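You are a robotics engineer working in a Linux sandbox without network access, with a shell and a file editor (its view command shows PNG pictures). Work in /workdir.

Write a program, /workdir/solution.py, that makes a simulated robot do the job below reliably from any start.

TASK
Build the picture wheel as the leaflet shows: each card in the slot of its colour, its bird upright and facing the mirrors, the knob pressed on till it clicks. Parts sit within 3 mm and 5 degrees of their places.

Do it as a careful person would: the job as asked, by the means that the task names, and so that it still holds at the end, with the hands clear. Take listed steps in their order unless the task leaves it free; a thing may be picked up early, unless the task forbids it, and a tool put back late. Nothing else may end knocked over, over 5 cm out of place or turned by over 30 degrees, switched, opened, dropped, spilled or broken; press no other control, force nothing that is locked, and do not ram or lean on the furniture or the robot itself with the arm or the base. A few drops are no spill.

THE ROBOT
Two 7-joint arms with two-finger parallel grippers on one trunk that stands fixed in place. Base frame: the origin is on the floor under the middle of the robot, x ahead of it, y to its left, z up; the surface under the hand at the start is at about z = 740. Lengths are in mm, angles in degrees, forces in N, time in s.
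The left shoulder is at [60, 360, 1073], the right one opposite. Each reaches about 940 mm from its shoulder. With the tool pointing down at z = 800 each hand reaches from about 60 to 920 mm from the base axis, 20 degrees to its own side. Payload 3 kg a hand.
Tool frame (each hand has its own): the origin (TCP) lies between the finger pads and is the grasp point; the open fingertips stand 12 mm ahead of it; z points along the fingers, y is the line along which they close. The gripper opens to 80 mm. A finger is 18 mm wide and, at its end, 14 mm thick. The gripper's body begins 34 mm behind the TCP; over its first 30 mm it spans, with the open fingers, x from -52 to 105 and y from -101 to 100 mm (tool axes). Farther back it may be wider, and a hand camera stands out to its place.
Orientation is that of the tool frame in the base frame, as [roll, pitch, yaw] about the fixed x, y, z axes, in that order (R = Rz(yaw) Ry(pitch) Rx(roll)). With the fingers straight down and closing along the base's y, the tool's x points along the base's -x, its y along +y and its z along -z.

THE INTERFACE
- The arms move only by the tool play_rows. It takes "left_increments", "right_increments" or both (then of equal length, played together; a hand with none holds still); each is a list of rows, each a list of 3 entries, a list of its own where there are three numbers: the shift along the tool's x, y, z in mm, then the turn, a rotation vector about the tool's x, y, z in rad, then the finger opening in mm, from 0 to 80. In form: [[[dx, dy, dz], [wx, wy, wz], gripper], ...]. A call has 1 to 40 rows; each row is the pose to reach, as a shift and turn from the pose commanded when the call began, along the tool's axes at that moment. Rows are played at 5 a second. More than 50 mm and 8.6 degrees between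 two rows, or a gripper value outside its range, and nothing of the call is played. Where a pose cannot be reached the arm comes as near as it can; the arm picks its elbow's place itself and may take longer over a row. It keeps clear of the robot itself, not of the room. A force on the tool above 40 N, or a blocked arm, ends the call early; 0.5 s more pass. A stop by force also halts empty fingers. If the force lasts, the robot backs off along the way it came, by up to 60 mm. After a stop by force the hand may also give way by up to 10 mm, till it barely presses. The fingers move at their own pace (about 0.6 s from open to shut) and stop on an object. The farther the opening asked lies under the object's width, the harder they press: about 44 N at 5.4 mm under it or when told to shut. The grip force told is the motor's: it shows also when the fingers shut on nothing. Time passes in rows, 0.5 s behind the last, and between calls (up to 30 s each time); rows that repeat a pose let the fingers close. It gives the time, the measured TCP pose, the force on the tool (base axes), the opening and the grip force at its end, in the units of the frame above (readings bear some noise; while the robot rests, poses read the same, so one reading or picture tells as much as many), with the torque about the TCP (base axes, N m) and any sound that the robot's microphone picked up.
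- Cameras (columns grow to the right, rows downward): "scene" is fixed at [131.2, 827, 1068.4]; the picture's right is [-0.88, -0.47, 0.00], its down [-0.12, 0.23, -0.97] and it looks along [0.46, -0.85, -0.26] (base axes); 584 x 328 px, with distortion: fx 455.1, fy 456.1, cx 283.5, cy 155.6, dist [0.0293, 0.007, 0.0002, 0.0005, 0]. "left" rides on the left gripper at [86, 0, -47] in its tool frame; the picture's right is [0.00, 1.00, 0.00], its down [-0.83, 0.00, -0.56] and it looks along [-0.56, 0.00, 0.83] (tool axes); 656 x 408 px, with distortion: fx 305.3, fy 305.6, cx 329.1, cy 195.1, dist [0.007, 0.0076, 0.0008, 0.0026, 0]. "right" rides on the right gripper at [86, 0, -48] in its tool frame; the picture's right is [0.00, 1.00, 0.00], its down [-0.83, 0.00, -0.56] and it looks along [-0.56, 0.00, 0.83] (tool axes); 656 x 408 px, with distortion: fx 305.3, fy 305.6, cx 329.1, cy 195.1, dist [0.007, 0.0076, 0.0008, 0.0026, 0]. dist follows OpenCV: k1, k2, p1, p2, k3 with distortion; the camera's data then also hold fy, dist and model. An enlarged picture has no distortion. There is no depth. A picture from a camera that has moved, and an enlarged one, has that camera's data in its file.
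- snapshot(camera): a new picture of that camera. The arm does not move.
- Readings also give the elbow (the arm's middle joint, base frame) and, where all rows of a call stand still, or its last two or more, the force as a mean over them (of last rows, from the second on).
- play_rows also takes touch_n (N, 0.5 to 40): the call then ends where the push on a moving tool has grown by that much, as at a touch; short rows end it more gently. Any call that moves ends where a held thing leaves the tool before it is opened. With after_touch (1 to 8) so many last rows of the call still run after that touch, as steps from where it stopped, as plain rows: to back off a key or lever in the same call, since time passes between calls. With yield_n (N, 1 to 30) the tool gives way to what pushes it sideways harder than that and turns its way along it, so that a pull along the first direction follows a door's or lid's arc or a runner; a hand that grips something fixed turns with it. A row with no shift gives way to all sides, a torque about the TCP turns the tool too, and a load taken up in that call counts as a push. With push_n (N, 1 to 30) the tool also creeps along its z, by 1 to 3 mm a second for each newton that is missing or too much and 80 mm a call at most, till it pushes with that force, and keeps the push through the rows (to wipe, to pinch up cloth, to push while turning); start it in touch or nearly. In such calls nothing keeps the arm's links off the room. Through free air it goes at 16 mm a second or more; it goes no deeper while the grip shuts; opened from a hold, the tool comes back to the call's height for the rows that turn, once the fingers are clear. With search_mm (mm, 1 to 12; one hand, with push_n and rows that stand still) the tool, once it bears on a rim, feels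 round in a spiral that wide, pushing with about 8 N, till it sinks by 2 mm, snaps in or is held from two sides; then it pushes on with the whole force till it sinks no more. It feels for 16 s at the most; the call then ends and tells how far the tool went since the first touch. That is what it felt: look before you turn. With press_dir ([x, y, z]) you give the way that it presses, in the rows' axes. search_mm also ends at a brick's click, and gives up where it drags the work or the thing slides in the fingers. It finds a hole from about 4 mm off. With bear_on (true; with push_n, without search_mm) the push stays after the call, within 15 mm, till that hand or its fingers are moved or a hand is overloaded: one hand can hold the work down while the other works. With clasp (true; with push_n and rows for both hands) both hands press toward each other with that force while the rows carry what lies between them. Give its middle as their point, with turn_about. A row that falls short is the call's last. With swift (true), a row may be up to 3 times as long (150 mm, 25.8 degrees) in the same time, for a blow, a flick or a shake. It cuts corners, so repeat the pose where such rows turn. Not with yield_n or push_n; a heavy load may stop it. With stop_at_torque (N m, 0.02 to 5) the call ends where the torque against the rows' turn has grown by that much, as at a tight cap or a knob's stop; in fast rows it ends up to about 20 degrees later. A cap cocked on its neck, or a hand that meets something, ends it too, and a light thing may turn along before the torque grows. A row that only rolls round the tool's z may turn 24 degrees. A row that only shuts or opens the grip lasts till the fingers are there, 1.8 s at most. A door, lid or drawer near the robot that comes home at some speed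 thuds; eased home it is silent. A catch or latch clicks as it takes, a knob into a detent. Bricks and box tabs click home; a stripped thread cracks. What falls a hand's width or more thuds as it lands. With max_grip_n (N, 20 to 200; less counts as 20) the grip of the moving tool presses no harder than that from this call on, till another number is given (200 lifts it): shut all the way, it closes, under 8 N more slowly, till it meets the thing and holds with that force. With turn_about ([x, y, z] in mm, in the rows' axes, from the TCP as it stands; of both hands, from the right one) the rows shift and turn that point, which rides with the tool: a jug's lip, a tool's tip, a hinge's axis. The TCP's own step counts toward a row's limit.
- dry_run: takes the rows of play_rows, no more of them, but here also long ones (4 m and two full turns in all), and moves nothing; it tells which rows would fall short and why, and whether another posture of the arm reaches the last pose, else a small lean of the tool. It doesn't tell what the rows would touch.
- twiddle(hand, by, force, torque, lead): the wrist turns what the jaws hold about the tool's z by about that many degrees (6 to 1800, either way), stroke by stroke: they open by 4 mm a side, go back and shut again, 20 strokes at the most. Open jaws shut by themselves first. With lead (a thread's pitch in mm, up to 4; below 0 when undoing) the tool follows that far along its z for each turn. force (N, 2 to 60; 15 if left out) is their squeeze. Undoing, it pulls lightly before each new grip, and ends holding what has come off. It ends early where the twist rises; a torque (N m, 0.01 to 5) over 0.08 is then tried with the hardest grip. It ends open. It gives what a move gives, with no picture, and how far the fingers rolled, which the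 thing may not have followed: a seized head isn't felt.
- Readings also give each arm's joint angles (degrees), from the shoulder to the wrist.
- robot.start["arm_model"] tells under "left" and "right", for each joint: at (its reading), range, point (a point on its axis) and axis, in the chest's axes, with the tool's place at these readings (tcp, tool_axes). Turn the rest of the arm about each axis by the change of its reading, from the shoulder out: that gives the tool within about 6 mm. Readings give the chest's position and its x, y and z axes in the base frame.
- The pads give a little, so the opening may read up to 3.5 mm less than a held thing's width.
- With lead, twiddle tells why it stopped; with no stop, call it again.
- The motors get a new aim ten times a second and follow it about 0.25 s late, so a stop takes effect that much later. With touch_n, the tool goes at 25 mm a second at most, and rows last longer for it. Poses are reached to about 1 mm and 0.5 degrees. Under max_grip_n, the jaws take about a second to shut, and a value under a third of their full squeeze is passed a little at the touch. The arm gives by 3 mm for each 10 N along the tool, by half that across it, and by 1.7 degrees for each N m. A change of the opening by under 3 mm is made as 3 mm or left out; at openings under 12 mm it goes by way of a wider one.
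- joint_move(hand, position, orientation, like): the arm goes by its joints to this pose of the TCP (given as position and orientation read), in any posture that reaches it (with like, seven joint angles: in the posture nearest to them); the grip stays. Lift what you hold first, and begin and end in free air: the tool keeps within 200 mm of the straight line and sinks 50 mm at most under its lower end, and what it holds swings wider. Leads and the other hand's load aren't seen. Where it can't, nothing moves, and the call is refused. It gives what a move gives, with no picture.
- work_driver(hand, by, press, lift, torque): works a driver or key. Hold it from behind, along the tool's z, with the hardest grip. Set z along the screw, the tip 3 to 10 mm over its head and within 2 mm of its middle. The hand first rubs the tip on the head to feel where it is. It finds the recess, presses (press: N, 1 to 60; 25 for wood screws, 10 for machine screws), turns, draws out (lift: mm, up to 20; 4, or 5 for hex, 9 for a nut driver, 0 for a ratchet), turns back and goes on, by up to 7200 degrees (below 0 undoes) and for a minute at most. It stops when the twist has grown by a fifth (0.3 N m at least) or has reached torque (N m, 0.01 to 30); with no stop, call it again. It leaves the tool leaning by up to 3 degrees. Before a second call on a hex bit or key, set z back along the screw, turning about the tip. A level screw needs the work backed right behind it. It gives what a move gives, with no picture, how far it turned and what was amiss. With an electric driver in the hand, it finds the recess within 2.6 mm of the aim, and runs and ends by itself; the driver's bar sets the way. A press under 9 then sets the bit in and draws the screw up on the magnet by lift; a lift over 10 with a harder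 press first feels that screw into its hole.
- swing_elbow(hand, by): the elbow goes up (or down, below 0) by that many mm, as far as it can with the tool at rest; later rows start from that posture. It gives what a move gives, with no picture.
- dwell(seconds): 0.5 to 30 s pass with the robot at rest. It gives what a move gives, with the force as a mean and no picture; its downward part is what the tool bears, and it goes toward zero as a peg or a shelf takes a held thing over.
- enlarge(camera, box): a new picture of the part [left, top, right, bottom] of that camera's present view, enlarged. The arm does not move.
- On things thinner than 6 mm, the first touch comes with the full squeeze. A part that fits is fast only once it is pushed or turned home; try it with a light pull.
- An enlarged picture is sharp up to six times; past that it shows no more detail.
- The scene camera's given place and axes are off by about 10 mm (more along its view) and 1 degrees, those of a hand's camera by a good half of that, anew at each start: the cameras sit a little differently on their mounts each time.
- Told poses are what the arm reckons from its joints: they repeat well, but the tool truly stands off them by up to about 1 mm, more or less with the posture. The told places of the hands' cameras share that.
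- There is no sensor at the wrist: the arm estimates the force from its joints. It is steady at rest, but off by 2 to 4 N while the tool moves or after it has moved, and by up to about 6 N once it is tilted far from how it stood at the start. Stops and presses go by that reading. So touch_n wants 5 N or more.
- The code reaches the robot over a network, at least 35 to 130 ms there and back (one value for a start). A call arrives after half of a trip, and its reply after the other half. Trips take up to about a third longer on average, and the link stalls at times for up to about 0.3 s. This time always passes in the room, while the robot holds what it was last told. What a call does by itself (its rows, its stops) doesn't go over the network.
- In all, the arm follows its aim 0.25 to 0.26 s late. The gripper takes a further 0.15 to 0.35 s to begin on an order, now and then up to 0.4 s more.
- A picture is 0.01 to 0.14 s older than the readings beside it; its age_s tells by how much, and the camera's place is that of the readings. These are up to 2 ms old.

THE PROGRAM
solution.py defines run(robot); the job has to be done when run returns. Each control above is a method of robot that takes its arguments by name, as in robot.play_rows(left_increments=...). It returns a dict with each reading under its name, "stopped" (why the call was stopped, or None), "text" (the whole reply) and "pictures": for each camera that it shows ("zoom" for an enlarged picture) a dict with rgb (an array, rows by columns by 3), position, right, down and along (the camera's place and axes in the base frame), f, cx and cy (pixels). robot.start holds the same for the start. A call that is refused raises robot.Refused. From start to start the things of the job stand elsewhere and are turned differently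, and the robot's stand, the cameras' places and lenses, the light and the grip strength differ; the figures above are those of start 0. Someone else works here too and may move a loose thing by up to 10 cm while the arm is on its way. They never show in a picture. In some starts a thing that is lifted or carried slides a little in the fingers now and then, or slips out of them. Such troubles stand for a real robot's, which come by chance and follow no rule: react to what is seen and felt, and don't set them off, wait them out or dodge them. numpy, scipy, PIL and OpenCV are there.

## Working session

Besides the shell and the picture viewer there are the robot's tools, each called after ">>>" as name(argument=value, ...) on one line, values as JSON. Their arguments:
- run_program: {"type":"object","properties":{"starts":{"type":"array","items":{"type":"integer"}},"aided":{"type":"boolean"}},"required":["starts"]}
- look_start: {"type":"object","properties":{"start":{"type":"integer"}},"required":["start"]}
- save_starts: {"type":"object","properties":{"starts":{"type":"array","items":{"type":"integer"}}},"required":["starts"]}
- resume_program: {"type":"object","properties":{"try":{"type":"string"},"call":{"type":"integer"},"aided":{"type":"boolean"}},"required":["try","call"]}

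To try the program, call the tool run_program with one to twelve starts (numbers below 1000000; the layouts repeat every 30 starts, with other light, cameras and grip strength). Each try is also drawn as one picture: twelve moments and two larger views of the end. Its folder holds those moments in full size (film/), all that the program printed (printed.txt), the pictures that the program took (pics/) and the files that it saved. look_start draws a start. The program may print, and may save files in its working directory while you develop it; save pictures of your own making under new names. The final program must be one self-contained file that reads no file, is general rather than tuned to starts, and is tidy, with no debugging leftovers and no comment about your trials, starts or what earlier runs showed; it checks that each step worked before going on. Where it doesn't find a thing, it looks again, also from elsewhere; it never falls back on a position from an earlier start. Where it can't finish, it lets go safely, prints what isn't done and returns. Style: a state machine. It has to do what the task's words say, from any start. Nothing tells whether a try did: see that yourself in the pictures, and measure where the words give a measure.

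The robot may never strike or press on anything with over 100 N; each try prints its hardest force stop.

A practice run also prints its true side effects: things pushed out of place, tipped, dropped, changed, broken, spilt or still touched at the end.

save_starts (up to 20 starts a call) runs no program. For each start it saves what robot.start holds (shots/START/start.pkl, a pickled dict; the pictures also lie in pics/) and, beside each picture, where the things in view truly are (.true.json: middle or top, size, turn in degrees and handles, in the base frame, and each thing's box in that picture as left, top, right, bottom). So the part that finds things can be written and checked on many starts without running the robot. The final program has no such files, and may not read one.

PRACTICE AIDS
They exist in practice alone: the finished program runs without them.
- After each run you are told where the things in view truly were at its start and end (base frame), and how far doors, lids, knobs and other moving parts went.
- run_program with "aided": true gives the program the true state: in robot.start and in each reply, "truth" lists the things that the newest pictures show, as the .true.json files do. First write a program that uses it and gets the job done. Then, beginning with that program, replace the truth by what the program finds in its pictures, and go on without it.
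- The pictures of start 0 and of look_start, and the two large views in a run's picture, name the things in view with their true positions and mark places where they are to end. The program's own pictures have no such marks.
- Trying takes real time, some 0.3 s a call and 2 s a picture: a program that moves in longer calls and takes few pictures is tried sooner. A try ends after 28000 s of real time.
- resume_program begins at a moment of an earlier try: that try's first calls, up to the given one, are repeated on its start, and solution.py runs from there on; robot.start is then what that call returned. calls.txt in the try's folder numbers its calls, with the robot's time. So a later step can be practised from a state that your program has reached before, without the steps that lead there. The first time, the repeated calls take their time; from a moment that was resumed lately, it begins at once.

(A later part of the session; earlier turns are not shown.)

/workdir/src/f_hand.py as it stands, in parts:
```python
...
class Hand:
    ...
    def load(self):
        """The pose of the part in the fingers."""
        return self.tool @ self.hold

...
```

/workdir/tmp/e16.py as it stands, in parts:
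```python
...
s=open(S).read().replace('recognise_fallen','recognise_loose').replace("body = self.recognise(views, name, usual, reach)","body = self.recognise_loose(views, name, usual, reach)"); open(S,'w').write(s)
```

```bash
cd /workdir && cat > tmp/post.py <<'E'
import pickle,glob,sys,numpy as np,collections
n=collections.Counter()
for d in sorted(sum([glob.glob(f'/workdir/runs/{n_}_start*') for n_ in sys.argv[1:]],[])):
    L=pickle.load(open(d+'/rec.pkl','rb')); S=pickle.load(open(d+'/snaps.pkl','rb')); prev=L[0][2]; was={'left':0,'right':0}; ref=0
    for i,(m,kw,r) in enumerate(L):
        st=[s[1] for s in S if s[0]<max(i,1)][-1]
        if m=='joint_move':
            n['jm']+=1; h=kw['hand']
            if isinstance(r,str):
                ref+=1
                if ref<2: print(d[-12:],i,st,'REFUSED',h[0],np.round(prev[h+'_position']).astype(int),np.round(prev[h+'_orientation']).astype(int),np.round(prev[h+'_joint angles']).astype(int),'->',np.round(kw['position']).astype(int))
        if not isinstance(r,dict) or 'left_position' not in r or m=='enlarge': continue
        for h in was:
            j=r[h+'_joint angles']; bad=(j[5]<-5 and abs(j[4])>50) or abs(j[4])>135
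            if bad and not was[h]: print(d[-12:],i,st,h[0],np.round(prev[h+'_position']).astype(int),np.round(prev[h+'_orientation']).astype(int),'j56',np.round(prev[h+'_joint angles'][4:6]).astype(int),'=>',np.round(r[h+'_position']).astype(int),np.round(r[h+'_orientation']).astype(int),np.round(j).astype(int))
            was[h]=bad
        prev=r
print(n)
E
python tmp/post.py 032 033 034 035 | sed -E 's/\[ +/[/g; s/ +/ /g' | head -50
```

```text
/032_start68 425 hand_over r [486 -74 786] [-180 0 135] j56 [12 22] => [478 -5 994] [-152 57 -66] [-43 55 76 118 -165 -16 76]
/032_start69 448 aim REFUSED r [372 -15 954] [180 0 -90] [-92 5 140 142 -5 42 -38] -> [371 -14 954]
033_start101 242 aim REFUSED r [480 -49 989] [180 0 120] [-83 -3 120 130 4 49 94] -> [480 -48 989]
/033_start90 408 aim r [531 17 954] [-180 65 -90] j56 [92 48] => [531 34 930] [-178 42 -132] [33 22 13 112 141 -6 -146]
/033_start95 449 aim r [518 -11 955] [180 65 -91] j56 [91 49] => [517 7 926] [179 34 -142] [19 23 32 115 124 -18 -124]
035_start152 357 aim REFUSED r [461 -76 938] [180 0 -90] [-80 -5 116 138 7 40 -59] -> [461 -75 939]
035_start157 389 aim REFUSED r [460 -135 938] [-180 0 -90] [-83 8 112 144 -12 40 -52] -> [459 -135 939]
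035_start166 163 inspect_card l [470 546 777] [180 0 -70] j56 [21 15] => [513 312 928] [-180 48 143] [-90 42 76 140 -150 -3 86]
035_start166 169 hand_over REFUSED l [486 214 939] [180 0 90] [-79 32 97 143 -43 50 -40] -> [486 214 939]
035_start166 183 hand_over l [470 -5 1006] [141 38 64] j56 [-48 -23] => [458 20 1028] [141 38 64] [-58 16 81 148 -63 -21 -18]
035_start166 423 inspect_knob r [456 -295 789] [180 0 150] j56 [-10 11] => [485 -86 940] [-180 65 -90] [-44 58 59 117 -143 -32 55]
Counter({'jm': 486})
```

```bash
cd /workdir && wc -l src/*.py && cat src/f_hand.py
```

```text
   97 src/a_head.py
   82 src/b_models.py
  122 src/c_parts.py
  255 src/d_fit.py
  168 src/e_find.py
  214 src/f_hand.py
  173 src/g_scene.py
  803 src/h_job.py
 1914 total

# ---------------------------------------------------------------- moving a hand

WRIST, APPROACH = 150.0, 35.0


class Trouble(Exception):
    """A step did not go as it should."""


class Hand:
    """One arm with its gripper and camera. All hands share one list, whose item is the last reading."""

    def __init__(self, robot, name, readings):
        self.robot, self.name, self.readings = robot, name, readings
        self.side = 1 if name == "left" else -1
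        self.shoulder = np.add(robot.start["chest position"], robot.start["arm_model"][name]["point"][0])
        picture = robot.start["pictures"][name]
        self.mount = Mount(picture, np.array(self.read("position")))
        self.lens = self.tool[:3, :3].T @ camera_axes(picture)
        self.f, self.middle = picture["f"], np.array([picture["cx"], picture["cy"]])
        self.size = np.array(picture["rgb"].shape[1::-1])
        self.opening = 80.0
        self.part, self.hold, self.hold_width = None, None, 0.0
        self.clicked = self.stuck = False

    def read(self, key):
        return self.readings[0][f"{self.name}_{key}"]

    @property
    def tool(self):
        axes = Rotation.from_euler("xyz", self.read("orientation"), degrees=True).as_matrix()
        return pose(self.read("position") + self.mount.offset, axes)

    @property
    def width(self):
        return self.read("grip_width")

    @property
    def eye(self):
        """The camera's pose in the tool frame."""
        return pose(self.lens @ self.mount.place, self.lens @ self.mount.axes)

    @property
    def load(self):
        """The pose of the part in the fingers."""
        return self.tool @ self.hold

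    def shapes(self):
        """Gripper and load, in the tool frame."""
        held = [shape.moved(self.hold, False) for shape in MODELS[self.part]] if self.part else []
        return fingers(max(self.width, self.opening)) + PALM + held

    def body(self):
        return Body(fingers(self.width) + PALM, self.tool)

    def heading(self, at):
        return bearing_of(at[:3, 3] - self.shoulder)

    def roll(self, at):
        """How far a pose turns the last joint from the middle of its range."""
        return wrap(yaw_of(at) - self.heading(at) + 45 * self.side)

    def swing(self, start, end):
        """The change of yaw between two poses, the way round that the wrist allows."""
        return self.roll(end) - self.roll(start) + self.heading(end) - self.heading(start)

    def strain(self, at):
        """By how many millimetres and degrees a pose lies outside what the arm does with ease."""
        arm = carry(at, -Z * 207) - self.shoulder
        arm -= 88 * unit(arm - at[:3, 2] * (arm @ at[:3, 2]))
        length = np.linalg.norm(arm)
        dip = 12 + np.degrees(np.arccos(np.clip((length ** 2 + 393 ** 2 - 327 ** 2) / (2 * length * 393), -1, 1)))
        bent_back = 90 - angle(at[:3, 2], turn(np.cross(Z, arm), dip - 90) @ arm)
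        return max(0, 240 - length, length - 706) + max(0, abs(self.roll(at)) - WRIST) + max(0, bent_back - 27)

    def note(self, reply):
        """Takes in the readings after a move; tells why that stopped, if it did."""
        self.readings[0] = reply
        self.clicked |= any(sound in str(reply.get("heard")) for sound in ("snap", "click"))
        if self.part and self.opening == 0 and self.width < 0.5 * self.hold_width:
            part, self.part = self.part, None
            raise Trouble(f"the {part} slipped out of the fingers")
        return reply["stopped"]

    def play(self, rows, **options):
        try:
            return self.note(self.robot.play_rows(**{f"{self.name}_increments": rows}, **options))
        except self.robot.Refused as refusal:
            raise Trouble(f"a move was refused: {refusal}") from refusal

    def between(self, start, end, shares):
        """Poses on the way from start to end."""
        swing = self.swing(start, end)
        rest = Rotation.from_matrix(start[:3, :3].T @ turn(Z, -swing) @ end[:3, :3]).as_rotvec()
        return [pose(start[:3, 3] + share * (end[:3, 3] - start[:3, 3]),
                     turn(Z, share * swing) @ start[:3, :3] @ Rotation.from_rotvec(share * rest).as_matrix())
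                for share in shares]

    def move(self, *targets, step=40.0, rest=0, **options):
        """Goes through the poses in straight lines, step mm a row and gently down; tells why it stopped, if it did."""
        path, last = [], self.tool
        for target in targets:
            swing = self.swing(last, target)
            bend = twist(pose(axes=turn(Z, swing)) @ last, target)
            drop = (last - target)[2, 3] * (target is targets[-1])
            count = int(np.ceil(max(gap(last, target) / step, drop / 15.0, (abs(swing) + bend) / 8.0, 1e-3)))
            path += self.between(last, target, np.arange(1, count + 1) / count)
            last = target
        path += [last] * rest
        origin = self.tool
        while path:
            rows = []
            while path and len(rows) < 40 and (not rows or abs(self.swing(origin, path[0])) < 150):
                last = path.pop(0)
                change = inverse(origin) @ last
                rotation = Rotation.from_matrix(change[:3, :3]).as_rotvec()
                rows.append([change[:3, 3].tolist(), rotation.tolist(), self.opening])
            stopped = self.play(rows, **options)
            if stopped:
                return stopped
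            origin = last
        return None

    def reach(self, *targets, within=5.0):
        """Like move, through free air: the last pose has to be reached."""
        for _ in range(2):
            stopped = self.move(*targets)
            if gap(self.tool, targets[-1]) < within and twist(self.tool, targets[-1]) < 0.6 * within:
                return
            if stopped:
                break
            targets = targets[-1:]
        self.stuck = not stopped
        raise Trouble(f"the {self.name} hand did not get where it should")

    def elbow_astray(self):
        joints = self.read("joint angles")
        return self.stuck or abs(joints[2]) > (70 if self.part else 30) or abs(joints[4]) > 115 or joints[5] < -25

    def raise_elbow(self, at):
        """Goes to a pose in the arm's plain posture, the elbow on top, from which it creeps away as it works."""
        like = [-self.side * self.heading(at), 20, 0, 120, 0, 50, self.side * self.roll(at) - 45]
        orientation = Rotation.from_matrix(at[:3, :3]).as_euler("xyz", degrees=True)
        self.stuck = False
        with contextlib.suppress(self.robot.Refused):
            self.note(self.robot.joint_move(hand=self.name, position=(at[:3, 3] - self.mount.offset).tolist(),
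                                            orientation=orientation.tolist(), like=like))

    def settle(self, target, within=0.45):
        """Takes out most of what is left between the tool and a pose."""
        for _ in range(4):
            if gap(self.tool, target) < within and twist(self.tool, target) < 0.5:
                return
            far = gap(self.tool, target) > 2 or twist(self.tool, target) > 2
            self.move(self.between(self.tool, target, [1.0 if far else 0.7])[0], step=12)

    def lower(self, target, touch=8.0, step=4.0):
        """Goes slowly to a pose till something is met; tells how far short of the pose that left it."""
        way = unit((target - self.tool)[:3, 3])
        for _ in range(2):
            before = np.array(self.read("wrist_force"))
            stopped = self.move(target, step=step, touch_n=touch)
            left = (target - self.tool)[:3, 3] @ way
            if not stopped or left < 1.5 or np.linalg.norm(self.read("wrist_force") - before) > 0.5 * touch:
                break
        return left

    def stay(self, rows, **options):
        self.play([[[0.0] * 3, [0.0] * 3, self.opening]] * rows, **options)

    def feel_in(self, force):
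        """Feels round for the hole that the load bears on, and pushes it down till it sinks no more."""
        self.stay(2, push_n=force, search_mm=3, press_dir=(self.tool[:3, :3].T @ -Z).tolist())

    def grip(self, opening, force=None):
        self.opening = float(opening)
        self.stay(2, **({"max_grip_n": force} if force else {}))

    def release(self, opening):
        self.part = None
        self.grip(min(opening, 80.0))

    def let_go(self, back=APPROACH):
        self.release(self.width + 13)
        self.move(self.tool @ pose(-Z * back), step=12)

    def vantage(self, point, distance, yaw, pitch):
        """The tool's pose from which the camera looks straight at a point."""
        axes = tool_axes(yaw, pitch)
        return pose(point - axes @ (self.eye[:3, 3] + distance * self.eye[:3, 2]), axes)

    def look(self, point=None, radius=None, hidden=()):
        """A picture that holds a ball of this radius round a point, or else the whole view."""
        half, middle = self.size / 2, self.size / 2
        if point is not None:
            local = carry(inverse(self.tool @ self.eye), point)
            if local[2] > 20:
                slant = np.linalg.norm(local) / local[2]
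                half = half * np.clip(radius * slant * self.f / local[2] / half[1], 1 / 6, 1)
                middle = np.clip(self.middle + self.f * local[:2] / local[2], half, self.size - half)
        return self.crop(middle - half, middle + half, hidden)

    def scan(self, closely, hidden):
        """The whole view and then, if asked, its four quarters."""
        yield self.look(hidden=hidden)
        for corner in itertools.product((0, 0.45), repeat=2) if closely else ():
            yield self.crop(self.size * corner, self.size * np.add(corner, 0.55), hidden)

    def crop(self, low, high, hidden):
        corners = np.round(np.concatenate([low, high])).astype(int).tolist()
        picture = self.robot.enlarge(camera=self.name, box=corners)["pictures"]["zoom"]
        return View(picture, self.read("position"), self.mount, [Body(fingers(self.width), self.tool), *hidden])
```

```bash
cd /workdir && cat src/a_head.py && cat src/g_scene.py
```

```text
"""Builds the picture wheel: bearing, platter, mirror drum, eight bird cards and the knob.

Every part is found by its colour and then measured by fitting its outline to enlarged pictures of
the hand cameras, which calibrate themselves on the foot. The left hand threads on bearing and
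platter, the right hand the rest, and whichever hand is free watches from the side; a part that lies
the wrong way round is passed from hand to hand. A state machine takes the leaflet's steps in order,
checks each in new pictures before it goes on, and looks for a part anew if it has moved or slipped.
Lengths are in mm and angles in degrees; a pose is a 4 x 4 matrix in the base frame.
"""
import contextlib
import functools
import itertools

import cv2
import numpy as np
from scipy.spatial import ConvexHull
from scipy.spatial.transform import Rotation

# ---------------------------------------------------------------- geometry

X, Y, Z = np.eye(3)


def first(items):
    return items[0]


def unit(v):
    return np.asarray(v, float) / max(np.linalg.norm(v), 1e-9)


def turn(axis, degrees):
    return Rotation.from_rotvec(unit(axis) * np.radians(degrees)).as_matrix()


def pose(place=(0, 0, 0), axes=np.eye(3)):
    matrix = np.eye(4)
    matrix[:3, :3], matrix[:3, 3] = axes, place
    return matrix


def inverse(matrix):
    return np.linalg.inv(matrix)


def carry(matrix, points):
    return np.asarray(points, float) @ matrix[:3, :3].T + matrix[:3, 3]


def shifted(matrix, by):
    return pose(matrix[:3, 3] + by, matrix[:3, :3])


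def gap(a, b):
    """Distance between the origins of two poses."""
    return float(np.linalg.norm(a[:3, 3] - b[:3, 3]))


def twist(a, b):
    """Angle between the axes of two poses."""
    return float(np.degrees(Rotation.from_matrix(a[:3, :3].T @ b[:3, :3]).magnitude()))


def angle(a, b):
    return float(np.degrees(np.arccos(np.clip(unit(a) @ unit(b), -1, 1))))


def bearing_of(v):
    return float(np.degrees(np.arctan2(v[1], v[0])))


def toward(degrees):
    return turn(Z, degrees) @ X


def wrap(degrees, period=360.0):
    return (degrees + period / 2) % period - period / 2


def align(a, b):
    """The smallest rotation that takes direction a to direction b."""
    axis = np.cross(a, b)
    if np.linalg.norm(axis) < 1e-9:
        axis = np.cross(a, X if abs(unit(a)[0]) < 0.9 else Y)
    return turn(axis, angle(a, b))


def tool_axes(yaw, pitch=0.0):
    """Fingers down with the camera facing yaw; a positive pitch swings the fingers that way."""
    return turn(Z, yaw) @ turn(Y, -pitch) @ np.diag([-1.0, 1.0, -1.0])


def yaw_of(tool):
    """The yaw that the tool has once it is swung upright the shortest way."""
    (x, y, z), across = tool[:3, 2], tool[:3, 1]
    return bearing_of(across[:2] + across[2] * np.array([x, y]) / max(1 - z, 1e-6)) - 90


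# ---------------------------------------------------------------- what is known of the table

# For each kind of thing: the height and the radius of its patch of colour, seen from above.
PATCH = {"foot": (8, 58), "platter": (14, 58), "drum": (56, 32), "bearing": (12, 14), "knob": (15, 12),
         **dict.fromkeys(COLOURS, (40, 24))}
FALLEN = (15, 15, 15, 12, 12, 12)


class Scene:
    """The poses last measured, and what has been built so far. The foot's yaw is the platter's."""

    def __init__(self):
        self.table, self.corners, self.leaflet = 740.0, np.zeros((0, 2)), None
        self.at, self.holders, self.built = {}, {}, []
        self.wheel_shapes = list(MODELS["foot"])

    @staticmethod
    def on_foot(name):
        """A part's place in the frame of the foot."""
        if name in COLOURS:
            return pose(Z * SEAT["platter"]) @ SLOTS[COLOURS.index(name)]
        return pose(Z * SEAT[name])

    def seat(self, name):
        return self.at["foot"] @ self.on_foot(name)

    def set_built(self, names):
        self.built = list(names)
        self.wheel_shapes = MODELS["foot"] + [
            shape.moved(self.on_foot(name), marked=name == "platter" or shape.mark == "brass")
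            for name in self.built for shape in MODELS[name]]

    def wheel(self, slack=0.0):
        """The foot with all that is built on it."""
        at = pose((*self.at["foot"][:2, 3], self.table), turn(Z, bearing_of(self.at["foot"][:3, 0])))
        return Body(self.wheel_shapes, at, (slack, slack, slack / 3, 0.15, 0.15, 2 * slack * ("platter" in self.built)))

    def shapes(self, name):
        return self.wheel_shapes if name == "foot" else MODELS[name] + [HOLDER] * (name in COLOURS)

    def bodies(self, but=None):
        found = [Body(self.shapes(name), at) for name, at in self.at.items() if name != but and name not in self.built]
        return found + [self.leaflet] * (self.leaflet is not None)

    def obstacles(self, but=None):
        bodies = self.bodies(but) + [Body([HOLDER], at) for name, at in self.holders.items() if name != but]
        return np.vstack([cloud(body.shapes, body.pose) for body in bodies] + [np.zeros((1, 3))])

    def over_table(self, view):
        """Adds what a view shows of the table to its known corners, and marks the pixels that look onto it."""
        green, _, places = from_above(view, stain("table", view.rgb), self.table, 5.0)
        points = np.vstack([self.corners, places[without_specks(np.uint8(green > 0.9), 7) > 0, :2]])
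        pixels = np.stack(np.meshgrid(*map(np.arange, view.size)), axis=-1)
        if len(points) < 3:
            return np.ones(pixels.shape[:2], bool)
        hull = ConvexHull(points)
        self.corners = points[hull.vertices]
        outside = view.on_level(pixels, self.table)[..., :2] @ hull.equations[:, :2].T + hull.equations[:, 2]
        return outside.max(axis=-1) < 3

    def lies(self, name, spot):
        """The ways in which a thing may lie near a spot, as bodies to be fitted."""
        if name == "foot":
            height, slack = 0, (12, 12, 3, 0.1, 0.1, 8)
            ways = [turn(Z, yaw) for yaw in ((0, 15, 30) if "platter" in self.built else (0,))]
        elif name == "knob":
            height, slack, ways = 16, (12, 12, 6, 0, 0, 0), [np.eye(3)]
        elif name == "bearing":
            height, slack = 11, (12, 12, 6, 15, 15, 0)
            ways = [np.eye(3)] + [turn(toward(heading), 35) for heading in range(0, 360, 60)]
        elif name in COLOURS:
            height, slack, ways = BOARD, (15, 15, 0.7, 1, 2, 12), [turn(Z, yaw) for yaw in (172, 188)]
        else:
            tilt = 7 if name == "drum" else 2
            height, slack, ways = 5, (12, 12, 4, tilt, tilt, 10), [turn(Z, yaw) for yaw in (0, 11, 22, 34)]
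        return [Body(self.shapes(name), pose((*spot[:2], self.table + height), axes), slack) for axes in ways]

    def falls(self, name, centre):
        """The ways in which a card or the drum may have fallen, with its centre at a point."""
        if name == "drum":
            ways = [turn(Z, yaw) @ turn(Y, 90) for yaw in range(0, 360, 20)]
            ways += [turn(Z, yaw) @ turn(Y, 180) for yaw in (0, 15, 30)]
        else:
            ways = [turn(Z, yaw) @ turn(Y, tilt) for yaw in range(0, 360, 20)
                    for tilt in (-90, -55, 55, 90) if tilt < 90 or yaw < 180]
        return [Body(MODELS[name], pose(centre, axes) @ pose(-Z * 26), FALLEN) for axes in ways]

    def recognise(self, views, name, bodies, reach):
        """The best fit of any of these bodies to the views."""
        among = self.bodies(but=name)
        best = max((fit(views, [body], reach, among, rounds=4) for body in bodies),
                   key=lambda body: body.quality ** 2 * body.support)
        fit(views, [best], 1.5, among, loose=0.4, rounds=4)
        if name == "platter" or (name == "foot" and "platter" in self.built):
            lift = self.on_foot("platter") if name == "foot" else pose()
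            platter = Body(MODELS["platter"], best.pose @ lift)
            best.quality *= red_first(views, platter, among + [best]) > 0.3
            best.pose = platter.pose @ inverse(lift)
        return best

    def recognise_loose(self, views, name, bodies, reach):
        """Like recognise, but a fit that rests on few edges, or sinks into the table or the wheel, is worth nothing."""
        body = self.recognise(views, name, bodies, reach)
        depth = self.table - lowest(body.shapes, body.pose)
        if name in COLOURS:
            solid = [shape for shape in self.wheel_shapes if shape.mark != "vivid"]
            depth = max(depth, -clearance(solid, self.at["foot"], cloud(body.shapes, body.pose)))
        body.quality *= body.support > 20 * len(views) and depth < (2.9 if self.built and len(views) > 1 else 12)
        return body

    def identify(self, views, name, rough, reach):
        """The thing near a rough pose, as it usually stands or else as it may have fallen."""
        usual = self.lies(name, rough[:3, 3])
        may_fall = name in COLOURS + ("drum",)
        if not may_fall or angle(rough[:3, 2], Z) < 20:
            usual.append(Body(usual[0].shapes, rough, usual[0].slack))
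        body = self.recognise_loose(views, name, usual, reach)
        if may_fall and body.quality < 0.7:
            flips = CARD_FLIPS if name in COLOURS else [pose(), pose(Z * 50, turn(X, 180))]
            ways = self.falls(name, carry(rough, Z * 26)) + [Body(MODELS[name], rough @ flip, FALLEN) for flip in flips]
            fallen = self.recognise_loose(views, name, ways, 1.5 * reach)
            body = fallen if fallen.quality > body.quality + 0.1 else body
        return body

    def sightings(self, view, name, fallen=False):
        """What may be the thing in a wide view, the likeliest first."""
        kind = "platter" if name == "foot" and "platter" in self.built else name
        height, radius = PATCH[kind]
        level = self.table + height + (SEAT["platter"] if kind != name else 0)
        if name in COLOURS and "platter" in self.built:
            alike = [Body([Shape(SLOT_BLOCK)], self.seat(name))] + [self.leaflet] * (self.leaflet is not None)
        else:
            alike = [body for body in self.bodies(but=name) if HOLDER not in body.shapes]
        found = []
        for spot in spots_of(view, kind, level, radius, 4, self.over_table(view) & ~covered(view, alike)):
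            found.append(self.recognise([view], name, self.lies(name, spot), 16))
            if fallen and found[-1].quality < 0.7 and name in COLOURS + ("drum",):
                on_wheel = np.linalg.norm((spot - self.at["foot"][:3, 3])[:2]) < 100
                for rest in (36,) if name == "drum" else (6, 65)[:1 + on_wheel]:
                    centre = view.on_level(view.project(spot), self.table + rest)
                    found.append(self.recognise_loose([view], name, self.falls(name, centre), 20))
        return sorted((body for body in found if body.quality > 0.3), key=lambda body: -body.quality)

    def seated_fit(self, views, name):
        """The part as the views show it, in its place on the wheel or caught a little above it."""
        built = self.built
        self.set_built([each for each in built if each != name])
        among = self.bodies(but="foot") + [Body(MODELS[name], self.seat(name))]
        wheel = fit(views, [self.wheel(1.5)], 4, among, loose=0.6)
        if wheel.quality > GOOD:
            self.at["foot"] = wheel.pose
        seat = self.seat(name)
        if name in COLOURS:
            home = [Body(MODELS[name], seat @ pose(axes=turn(Y, by)), (0.4, 0.8, 0.5, 1, 2, 1)) for by in (0, -5, 5)]
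            high = [Body(MODELS[name], shifted(seat, Z * up), (1.5, 2, 2, 4, 3, 3)) for up in (4, 9)]
        else:
            turns = [turn(Z, yaw) for yaw in {"platter": (0, 15, 30), "drum": (0, 15, 30)}.get(name, (0,))]
            tilt, spin = (0, 0) if name == "knob" else (1.5, 6)
            home = [Body(MODELS[name], seat @ pose(axes=each), (0.7, 0.7, 2, tilt, tilt, spin)) for each in turns]
            high = [Body(MODELS[name], seat @ pose(Z * up, each), (1.5, 1.5, 5, 2 * tilt, 2 * tilt, spin))
                    for up in {"knob": (5, 10), "drum": (11, 22, 50)}.get(name, (15, 30, 45, 60, 75)) for each in turns]
        part = self.recognise(views, name, home, 3)
        if part.quality < 0.7:
            other = self.recognise(views, name, high, 6)
            part = other if other.quality > part.quality + 0.08 else part
        self.set_built(built)
        return part

    def is_seated(self, name, part):
        off = carry(inverse(self.seat(name)), part.place)
        upright = name == "knob" or angle(part.pose[:3, 2], Z) < (8 if name in COLOURS else 4)
        return part.quality > GOOD and upright and np.hypot(*off[:2]) < 2.5 and off[2] < 2.2
```

```bash
cd /workdir && sed -n 1,330p src/h_job.py
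```

```text
# ---------------------------------------------------------------- the job

ORDER = ("bearing", "platter", "drum") + COLOURS + ("knob",)
# Places from which the table is searched (y mirrored for the right hand), and the views that calibrate a camera.
LOOKOUTS = ((640, 240), (520, 0), (450, 400), (760, 420), (760, 60), (400, 180))
ALL_ROUND = ((-45, 0, 270), (0, -15, 270), (50, 20, 280), (90, 40, 330), (135, -5, 260), (190, -20, 270))
# Ways in which the knob's hole may face, in the tool frame, for one handing over to make it face down.
EASY_HOLES = [turn(axis, by) @ -Z for axis in (X, -X, -Y) for by in range(0, 61, 10)]
MOST_LEAN = 24.0  # how far a tool may lean while it puts a part on
UNFIT = 45.0  # the cost of a hold with which a part cannot be put on
HEADROOM = 133.0  # hand and load travel this high over the table
MEETING = np.array([480.0, 0.0, 250.0])  # where a part changes hands, z over the table
MOST_TRIES = 10  # for each part


class Job:
    """The state machine. Each state is a method that returns the next one, or None at the end.

    The usual way:       survey, then for each part next_step, locate, grasp, consider, aim, insert, check;
                         turn_wheel where a slot is out of reach, press for the knob, review before and
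                         after the knob, and at last finish and report.
    From consider:       inspect_card, inspect_knob, hand_over or set_down, till the part is held the right way.
    From check:          push_down, press or grasp, where the part does not sit right.
    After any Trouble:   recover, or give_up once a part has used up its tries.
    """

    def __init__(self, robot):
        readings = [robot.start]
        self.left, self.right = Hand(robot, "left", readings), Hand(robot, "right", readings)
        self.scene, self.state = Scene(), self.survey
        self.name, self.hand, self.other = "foot", self.right, self.left  # the part in work, its hand, the free hand
        self.order, self.tries = list(ORDER), dict.fromkeys(("foot",) + ORDER, 0)
        self.calibrated = self.wheel_lost = False
        self.hole_seen = False  # the knob's pose tells where its hole is
        self.in_doubt = False  # the card in the fingers may lie any way round
        self.on_wheel = False  # the part may have been left on the wheel
        self.reviewed, self.rechecked = set(), set()
        self.views = []  # the pictures in which a thing was measured last
        self.blocked = []  # grasps on whose way the fingers met something
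        self.missed = None  # where the last look before a grasp did not find the part

    def run(self):
        while self.state is not None:
            try:
                self.state = self.state()
            except Trouble as trouble:
                print(f"{self.name}: {trouble}")
                self.tries[self.name] += 1
                over = self.tries[self.name] - MOST_TRIES
                self.state = self.recover if over < 0 else self.give_up if over < 2 else self.report

    # ------------------------------------------------------------ getting about

    def partner(self, hand):
        return self.left if hand is self.right else self.right

    def room(self, hand, poses, partner=True):
        """How far the hand, at these poses, stays from the leaflet and the other hand."""
        tall = [self.partner(hand).body()] * partner + [self.scene.leaflet] * (self.scene.leaflet is not None)
        points = np.vstack([cloud(body.shapes, body.pose) for body in tall] + [np.zeros((1, 3))])
        shapes = hand.shapes()
        return min(clearance(shapes, at, points) for at in poses)

    def raised(self, hand, at):
        return shifted(at, Z * max(0.0, self.scene.table + HEADROOM - lowest(hand.shapes(), at)))

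    def travel(self, hand, target, within=5.0):
        """Up, over all that stands on the table, and down again; the other hand makes way."""
        if gap(hand.tool, target) < 12 and twist(hand.tool, target) < 8:
            return hand.reach(target, within=within)
        aloft = shifted(self.raised(hand, pose(hand.tool[:3, 3] - Z * 50, tool_axes(yaw_of(hand.tool)))), Z * 50)
        if hand.elbow_astray() and self.room(hand, [aloft]) > 35 and hand.strain(aloft) == 0:
            hand.move(self.raised(hand, hand.tool), aloft)
            hand.raise_elbow(aloft)
        start, end, partner = self.raised(hand, hand.tool), self.raised(hand, target), self.partner(hand)
        crossing = hand.side * (end[1, 3] - partner.tool[1, 3]) < 120 and not partner.part
        if crossing or self.room(hand, [end]) < min(12 if partner.part else 25, self.room(hand, [end], False)):
            self.park(partner)
        wanted, ways = min(20, self.room(hand, [start, end]) - 2), []
        for detour in (0, 60, -60, 120, 200):
            aside = (-detour, 0.3 * abs(detour) * hand.side, 0.3 * detour)
            via = self.raised(hand, shifted(hand.between(start, end, [0.5])[0], aside))
            on_way = hand.between(start, via, (0.35, 0.7, 1)) + hand.between(via, end, (0.3, 0.65))
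            strain = max(map(hand.strain, on_way)) - max(hand.strain(start), hand.strain(end))
            ways.append((max(0, wanted - self.room(hand, on_way)) + 0.2 * max(0, strain - 10), via))
            if ways[-1][0] == 0:
                break
        return hand.reach(start, min(ways, key=first)[1], end, target, within=within)

    def park(self, hand):
        self.travel(hand, pose((450, 480 * hand.side, self.scene.table + 300), tool_axes(0)), within=40)

    def vantages(self, hand, point, yaws, distance=240, pitch=-3, thing=None):
        """Poses that look at a point from these yaws (mirrored for the left hand), those with a free view first."""
        bodies, found = self.scene.bodies(but=thing) if thing else [], []
        for yaw in yaws:
            ways = []
            for nearer, tilt in ((0, 0), (40, 0), (30, -18), (0, 18), (50, -32)):
                at = self.raised(hand, hand.vantage(point, distance - nearer, -hand.side * yaw, pitch + tilt))
                if hand.strain(at) < 25 and self.room(hand, [at], False) > 15:
                    hidden = not unhidden((at @ hand.eye)[:3, 3], point[None], bodies)[0]
                    ways.append((2 * hidden + 2 * (hand.strain(at) > 0) + (self.room(hand, [at]) < 30), at))
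                    if ways[-1][0] == 0:
                        break
            found += sorted(ways, key=first)[:1]
        return [at for _, at in sorted(found, key=first)]

    def look_from(self, hand, at, point, radius):
        self.travel(hand, at, within=30)
        return hand.look(point, radius, [self.partner(hand).body()])

    def view_of(self, hand, point, radius, yaws, distance=240, pitch=-3):
        """A picture of a point from the first of these yaws that has room."""
        for at in self.vantages(hand, point, yaws, distance, pitch)[:1]:
            return self.look_from(hand, at, point if radius else None, radius)
        raise Trouble("there is no room to look")

    def take_post(self, yaw=90):
        """Brings the free hand to where it sees the wheel from the side."""
        other, tip = self.other, carry(self.scene.at["foot"], Z * TIP_HEIGHT)
        posts = [other.vantage(tip, distance, -yaw * other.side, 40) for distance in (360, 400, 440)]
        if min(gap(other.tool, post) for post in posts) > 20:
            post = max(posts, key=lambda each: min(30, self.room(other, [self.raised(other, each)])))
            self.travel(other, post, within=30)

    def watch(self, point, radius, yaw=90):
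        self.take_post(yaw)
        return self.other.look(point, radius, [self.hand.body()])

    # ------------------------------------------------------------ finding things

    def measure(self, hand, name, rough):
        """Looks at a thing from several sides and notes its pose; tells whether it is there."""
        point = middle_of(name, rough)
        yaws = (-8, 46, 120, -45, 180) if name in COLOURS else (0, 75, 130, -45, 180)
        extent = EXTENT["platter" if name == "foot" and "platter" in self.scene.built else name]
        poses = []
        for at in self.vantages(hand, point, yaws, 240 + 40 * (extent > 60), thing=name):
            if all(angle((at @ hand.eye)[:3, 2], (other @ hand.eye)[:3, 2]) > 21 for other in poses):
                poses.append(at)
        count = 2 if self.missed is None else 3
        self.views = [self.look_from(hand, at, point, extent + 14) for at in poses[:count]]
        if not self.views:
            return False
        body = self.scene.identify(self.views, name, rough, 12)
        if body.quality > GOOD:
            self.scene.at[name] = body.pose
        return body.quality > GOOD

    def overlook(self, hand, point):
        return self.view_of(hand, point, None, (0, 40, 90, 140), 440, -12)

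    def find(self, hand, name):
        """Measures a thing where it was seen last, or else looks all over the table for it."""
        last = self.scene.at.get(name)
        if last is not None and self.measure(hand, name, last):
            return
        if name != "foot":
            self.scene.at.pop(name, None)
        for x, y in ([] if last is None else [last[:2, 3] * (1, hand.side)]) + list(LOOKOUTS):
            yaws = np.roll((0, 40, 90, 140), -self.tries[name])
            for at in self.vantages(hand, np.array([x, y * hand.side, self.scene.table]), yaws, 440, -12)[:1]:
                self.travel(hand, at, within=30)
                seen = []
                for view in hand.scan(name in COLOURS, [self.partner(hand).body()]):
                    seen += [body for body in self.scene.sightings(view, name, fallen=True)
                             if hand.side * body.place[1] > -260]
                    if any(body.quality > 0.7 for body in seen):
                        break
                likeliest = sorted(seen, key=lambda body: -body.quality)[:2]
                if any(self.measure(hand, name, body.pose) for body in likeliest):
                    return
        raise Trouble(f"the {name} is nowhere to be seen")

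    def note_cards(self, view):
        """Notes the cards that a wide view shows, so that the hand keeps clear of them."""
        for colour in COLOURS:
            if colour not in self.scene.built:
                seen = self.scene.sightings(view, colour)
                if seen and seen[0].quality > GOOD:
                    self.scene.at[colour] = seen[0].pose

    # ------------------------------------------------------------ states: getting to know the table

    def survey(self):
        """Looks over the table with both hands, calibrates their cameras, and notes where things are."""
        scene = self.scene
        overviews = {}
        for hand in (self.left, self.right):
            hand.mount.reset()
            overviews[hand] = self.overlook(hand, np.array([640, 240 * hand.side, scene.table]))
        scene.leaflet = find_leaflet(overviews.values(), scene.table)
        scene.at.pop("foot", None)
        seen = [body for view in overviews.values() for body in scene.sightings(view, "foot")]
        if seen:
            scene.at["foot"] = max(seen, key=lambda body: body.quality).pose
        self.calibrate(self.right)
        reference = scene.at["foot"]
        self.calibrate(self.left)
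        if gap(reference, scene.at["foot"]) > 5:
            raise Trouble("the two hands do not see the foot in the same place")
        self.left.mount.offset = reference[:3, 3] - scene.at["foot"][:3, 3]
        scene.at["foot"], scene.table = reference, reference[2, 3]
        scene.leaflet = find_leaflet(overviews.values(), scene.table)
        for hand, name in ((self.left, "platter"), (self.left, "bearing"), (self.right, "drum"), (self.right, "knob")):
            for body in scene.sightings(overviews[hand], name)[:1]:
                scene.at[name] = body.pose
        self.note_cards(overviews[self.right])
        self.calibrated = True
        return self.next_step

    def calibrate(self, hand):
        """Finds how the camera sits on the hand, from views of the foot from all round."""
        self.park(self.partner(hand))
        if "foot" not in self.scene.at:
            self.find(hand, "foot")
        point = middle_of("foot", self.scene.at["foot"])
        views = []
        for yaw, pitch, distance in ALL_ROUND:
            at = self.raised(hand, hand.vantage(point, distance, -hand.side * yaw, pitch))
            if self.room(hand, [at]) > 25 and hand.strain(at) < 10:
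                views.append(self.look_from(hand, at, point, EXTENT["foot"] + 15))
        foot = Body(MODELS["foot"], self.scene.at["foot"], (15, 15, 6, 0.1, 0.1, 0))
        for reach in (30, 4, 1.5):
            fit(views, [foot], reach, self.scene.bodies(but="foot"), loose=0.3, calibrate=hand.mount)
        if foot.quality < 0.75 or len(views) < 4:
            raise Trouble(f"the {hand.name} camera could not be calibrated")
        self.scene.at["foot"] = foot.pose

    def next_step(self):
        """Picks the first part that is not on the wheel yet, and the hand for it."""
        scene = self.scene
        undone = [name for name in self.order if name not in scene.built]
        stage = undone[0] if undone else "end"
        self.hand, self.other = (self.left, self.right) if stage in ("bearing", "platter") else (self.right, self.left)
        if stage in ("knob", "end") and stage not in self.reviewed:
            self.reviewed.add(stage)
            return self.review
        if not undone:
            return self.finish
        self.name = stage
        if self.other.side * (self.other.tool[1, 3] - scene.at["foot"][1, 3]) < 200:
            self.park(self.other)
        if self.on_wheel:
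            return self.check
        if stage in COLOURS and not self.serves(bearing_of(-scene.seat(stage)[:3, 0])):
            return self.turn_wheel
        return self.locate

    # ------------------------------------------------------------ states: taking a part

    def locate(self):
        """Finds the part and measures how it stands."""
        scene, name = self.scene, self.name
        if name == "drum":
            cards = [scene.at[colour][:3, 3] for colour in COLOURS if colour in scene.at]
            if 0 < len(cards) < len(COLOURS):
                point = np.median(cards, axis=0)
                self.note_cards(self.view_of(self.hand, point, 150, (0, 30, -30, 60), 340))
        self.find(self.hand, name)
        if name == "knob":
            self.seek_hole()
        return self.grasp

    def note_hole(self, view, centre):
        """Turns the knob's pose to where a view shows its hole, if it does."""
        way, plainness = find_hole(view, centre)
        if plainness > 0.4:
            self.scene.at["knob"], self.hole_seen = pose(centre, align(-Z, way)), True
        return plainness > 0.4

    def seek_hole(self):
        """Looks round the knob for its hole, which stays unseen if it faces the table."""
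        centre = self.scene.at["knob"][:3, 3]
        if any(self.note_hole(view, centre) for view in self.views) or self.hole_seen:
            return
        for at in self.vantages(self.hand, centre, (190, 110, 30, -50), 260, 18, "knob"):
            view = self.look_from(self.hand, at, centre, EXTENT["knob"])
            ball = fit([view], [Body(MODELS["knob"], pose(centre), (1, 1, 1, 0, 0, 0))], 3)
            if self.note_hole(view, ball.place):
                return

    def onward(self, hand, hold):
        """How poorly a way of holding the part serves to put it on; from UNFIT on it has to change hands."""
        if by_edges(self.name, hold):
            square = abs(hold[2, 0] * hold[1, 1]) > 0.99 and middle_of(self.name, hold)[0] < 0
            return UNFIT + 15 + 10 * hold[0, 2] + 30 * (not square)
        if lean(hold) > MOST_LEAN + 8:
            return UNFIT + (180 - lean(hold)) / 4 + 10 * hold[0, 2] + inverse(hold)[2, 3] / 10
        tool = self.mounting_pose(hand, hold)
        return lean(hold) / 2 + 2 * hand.strain(shifted(tool, Z * 60)) + 20 * (abs(hand.roll(tool)) > 130)

    def grasps(self, hand):
        """Poses of the tool on the part, each with how poorly it serves the step that follows."""
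        at = self.scene.at[self.name]
        if self.name != "knob":
            yield from ((at @ grip, self.onward(hand, inverse(grip))) for grip in grips(self.name)
                        if lean(at @ grip) < 62)
            return
        for yaw, pitch in itertools.product(range(0, 360, 5), (0, -15, -30, 12)):
            axes = tool_axes(yaw, pitch)
            if self.hole_seen:
                hole = axes.T @ -at[:3, 2]
                cost = min(1.4 * angle(hole, Z), 10 + 1.4 * angle(hole, max(EASY_HOLES, key=hole.dot)), 34) / 3
            else:
                cost = abs(pitch) / 5
            yield pose(at[:3, 3], axes) @ pose(-Z * (GRIPS["knob"][0] - 2 + abs(pitch) / 15)), cost + abs(pitch) / 15

    def best_grasp(self, hand, nadir):
        """The grasp that is least awkward and keeps clearest of all else, and its cost."""
        name, scene = self.name, self.scene
        points, best = scene.obstacles(but=name), (np.inf, None)
        for tool, cost in self.grasps(hand):
            width, opening = span(name, inverse(tool) @ scene.at[name])
            jaws = fingers(round(opening))
            cost += abs(hand.roll(tool)) / 100 + 2 * hand.strain(tool) + max(0, lean(tool) - 30) / 2
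            cost += 40 * sum(gap(tool, at) < 10 and abs(wrap(yaw_of(tool) - yaw_of(at), 180)) < 25
                             for at in self.blocked)
            cost += 10 * max(0, scene.table + (-1 if name in COLOURS else 1) - lowest(jaws, tool))
            cost += 2 * max(0, scene.table + 19 - lowest(PALM, tool))
            if cost < best[0] and nadir is not None:
                cost += 150 * clutter(nadir, tool, width / 2 + 3, opening / 2 + 16, scene.table)
            if cost < best[0]:
                room = min(clearance(jaws + PALM, tool @ pose(-Z * up), points) for up in (0, APPROACH))
                cost += 3 * max(0, 8 - room) if room > -1 else np.inf
            best = min(best, (cost, tool), key=first)
        return best

    def take(self, hand, hold, standoff):
```

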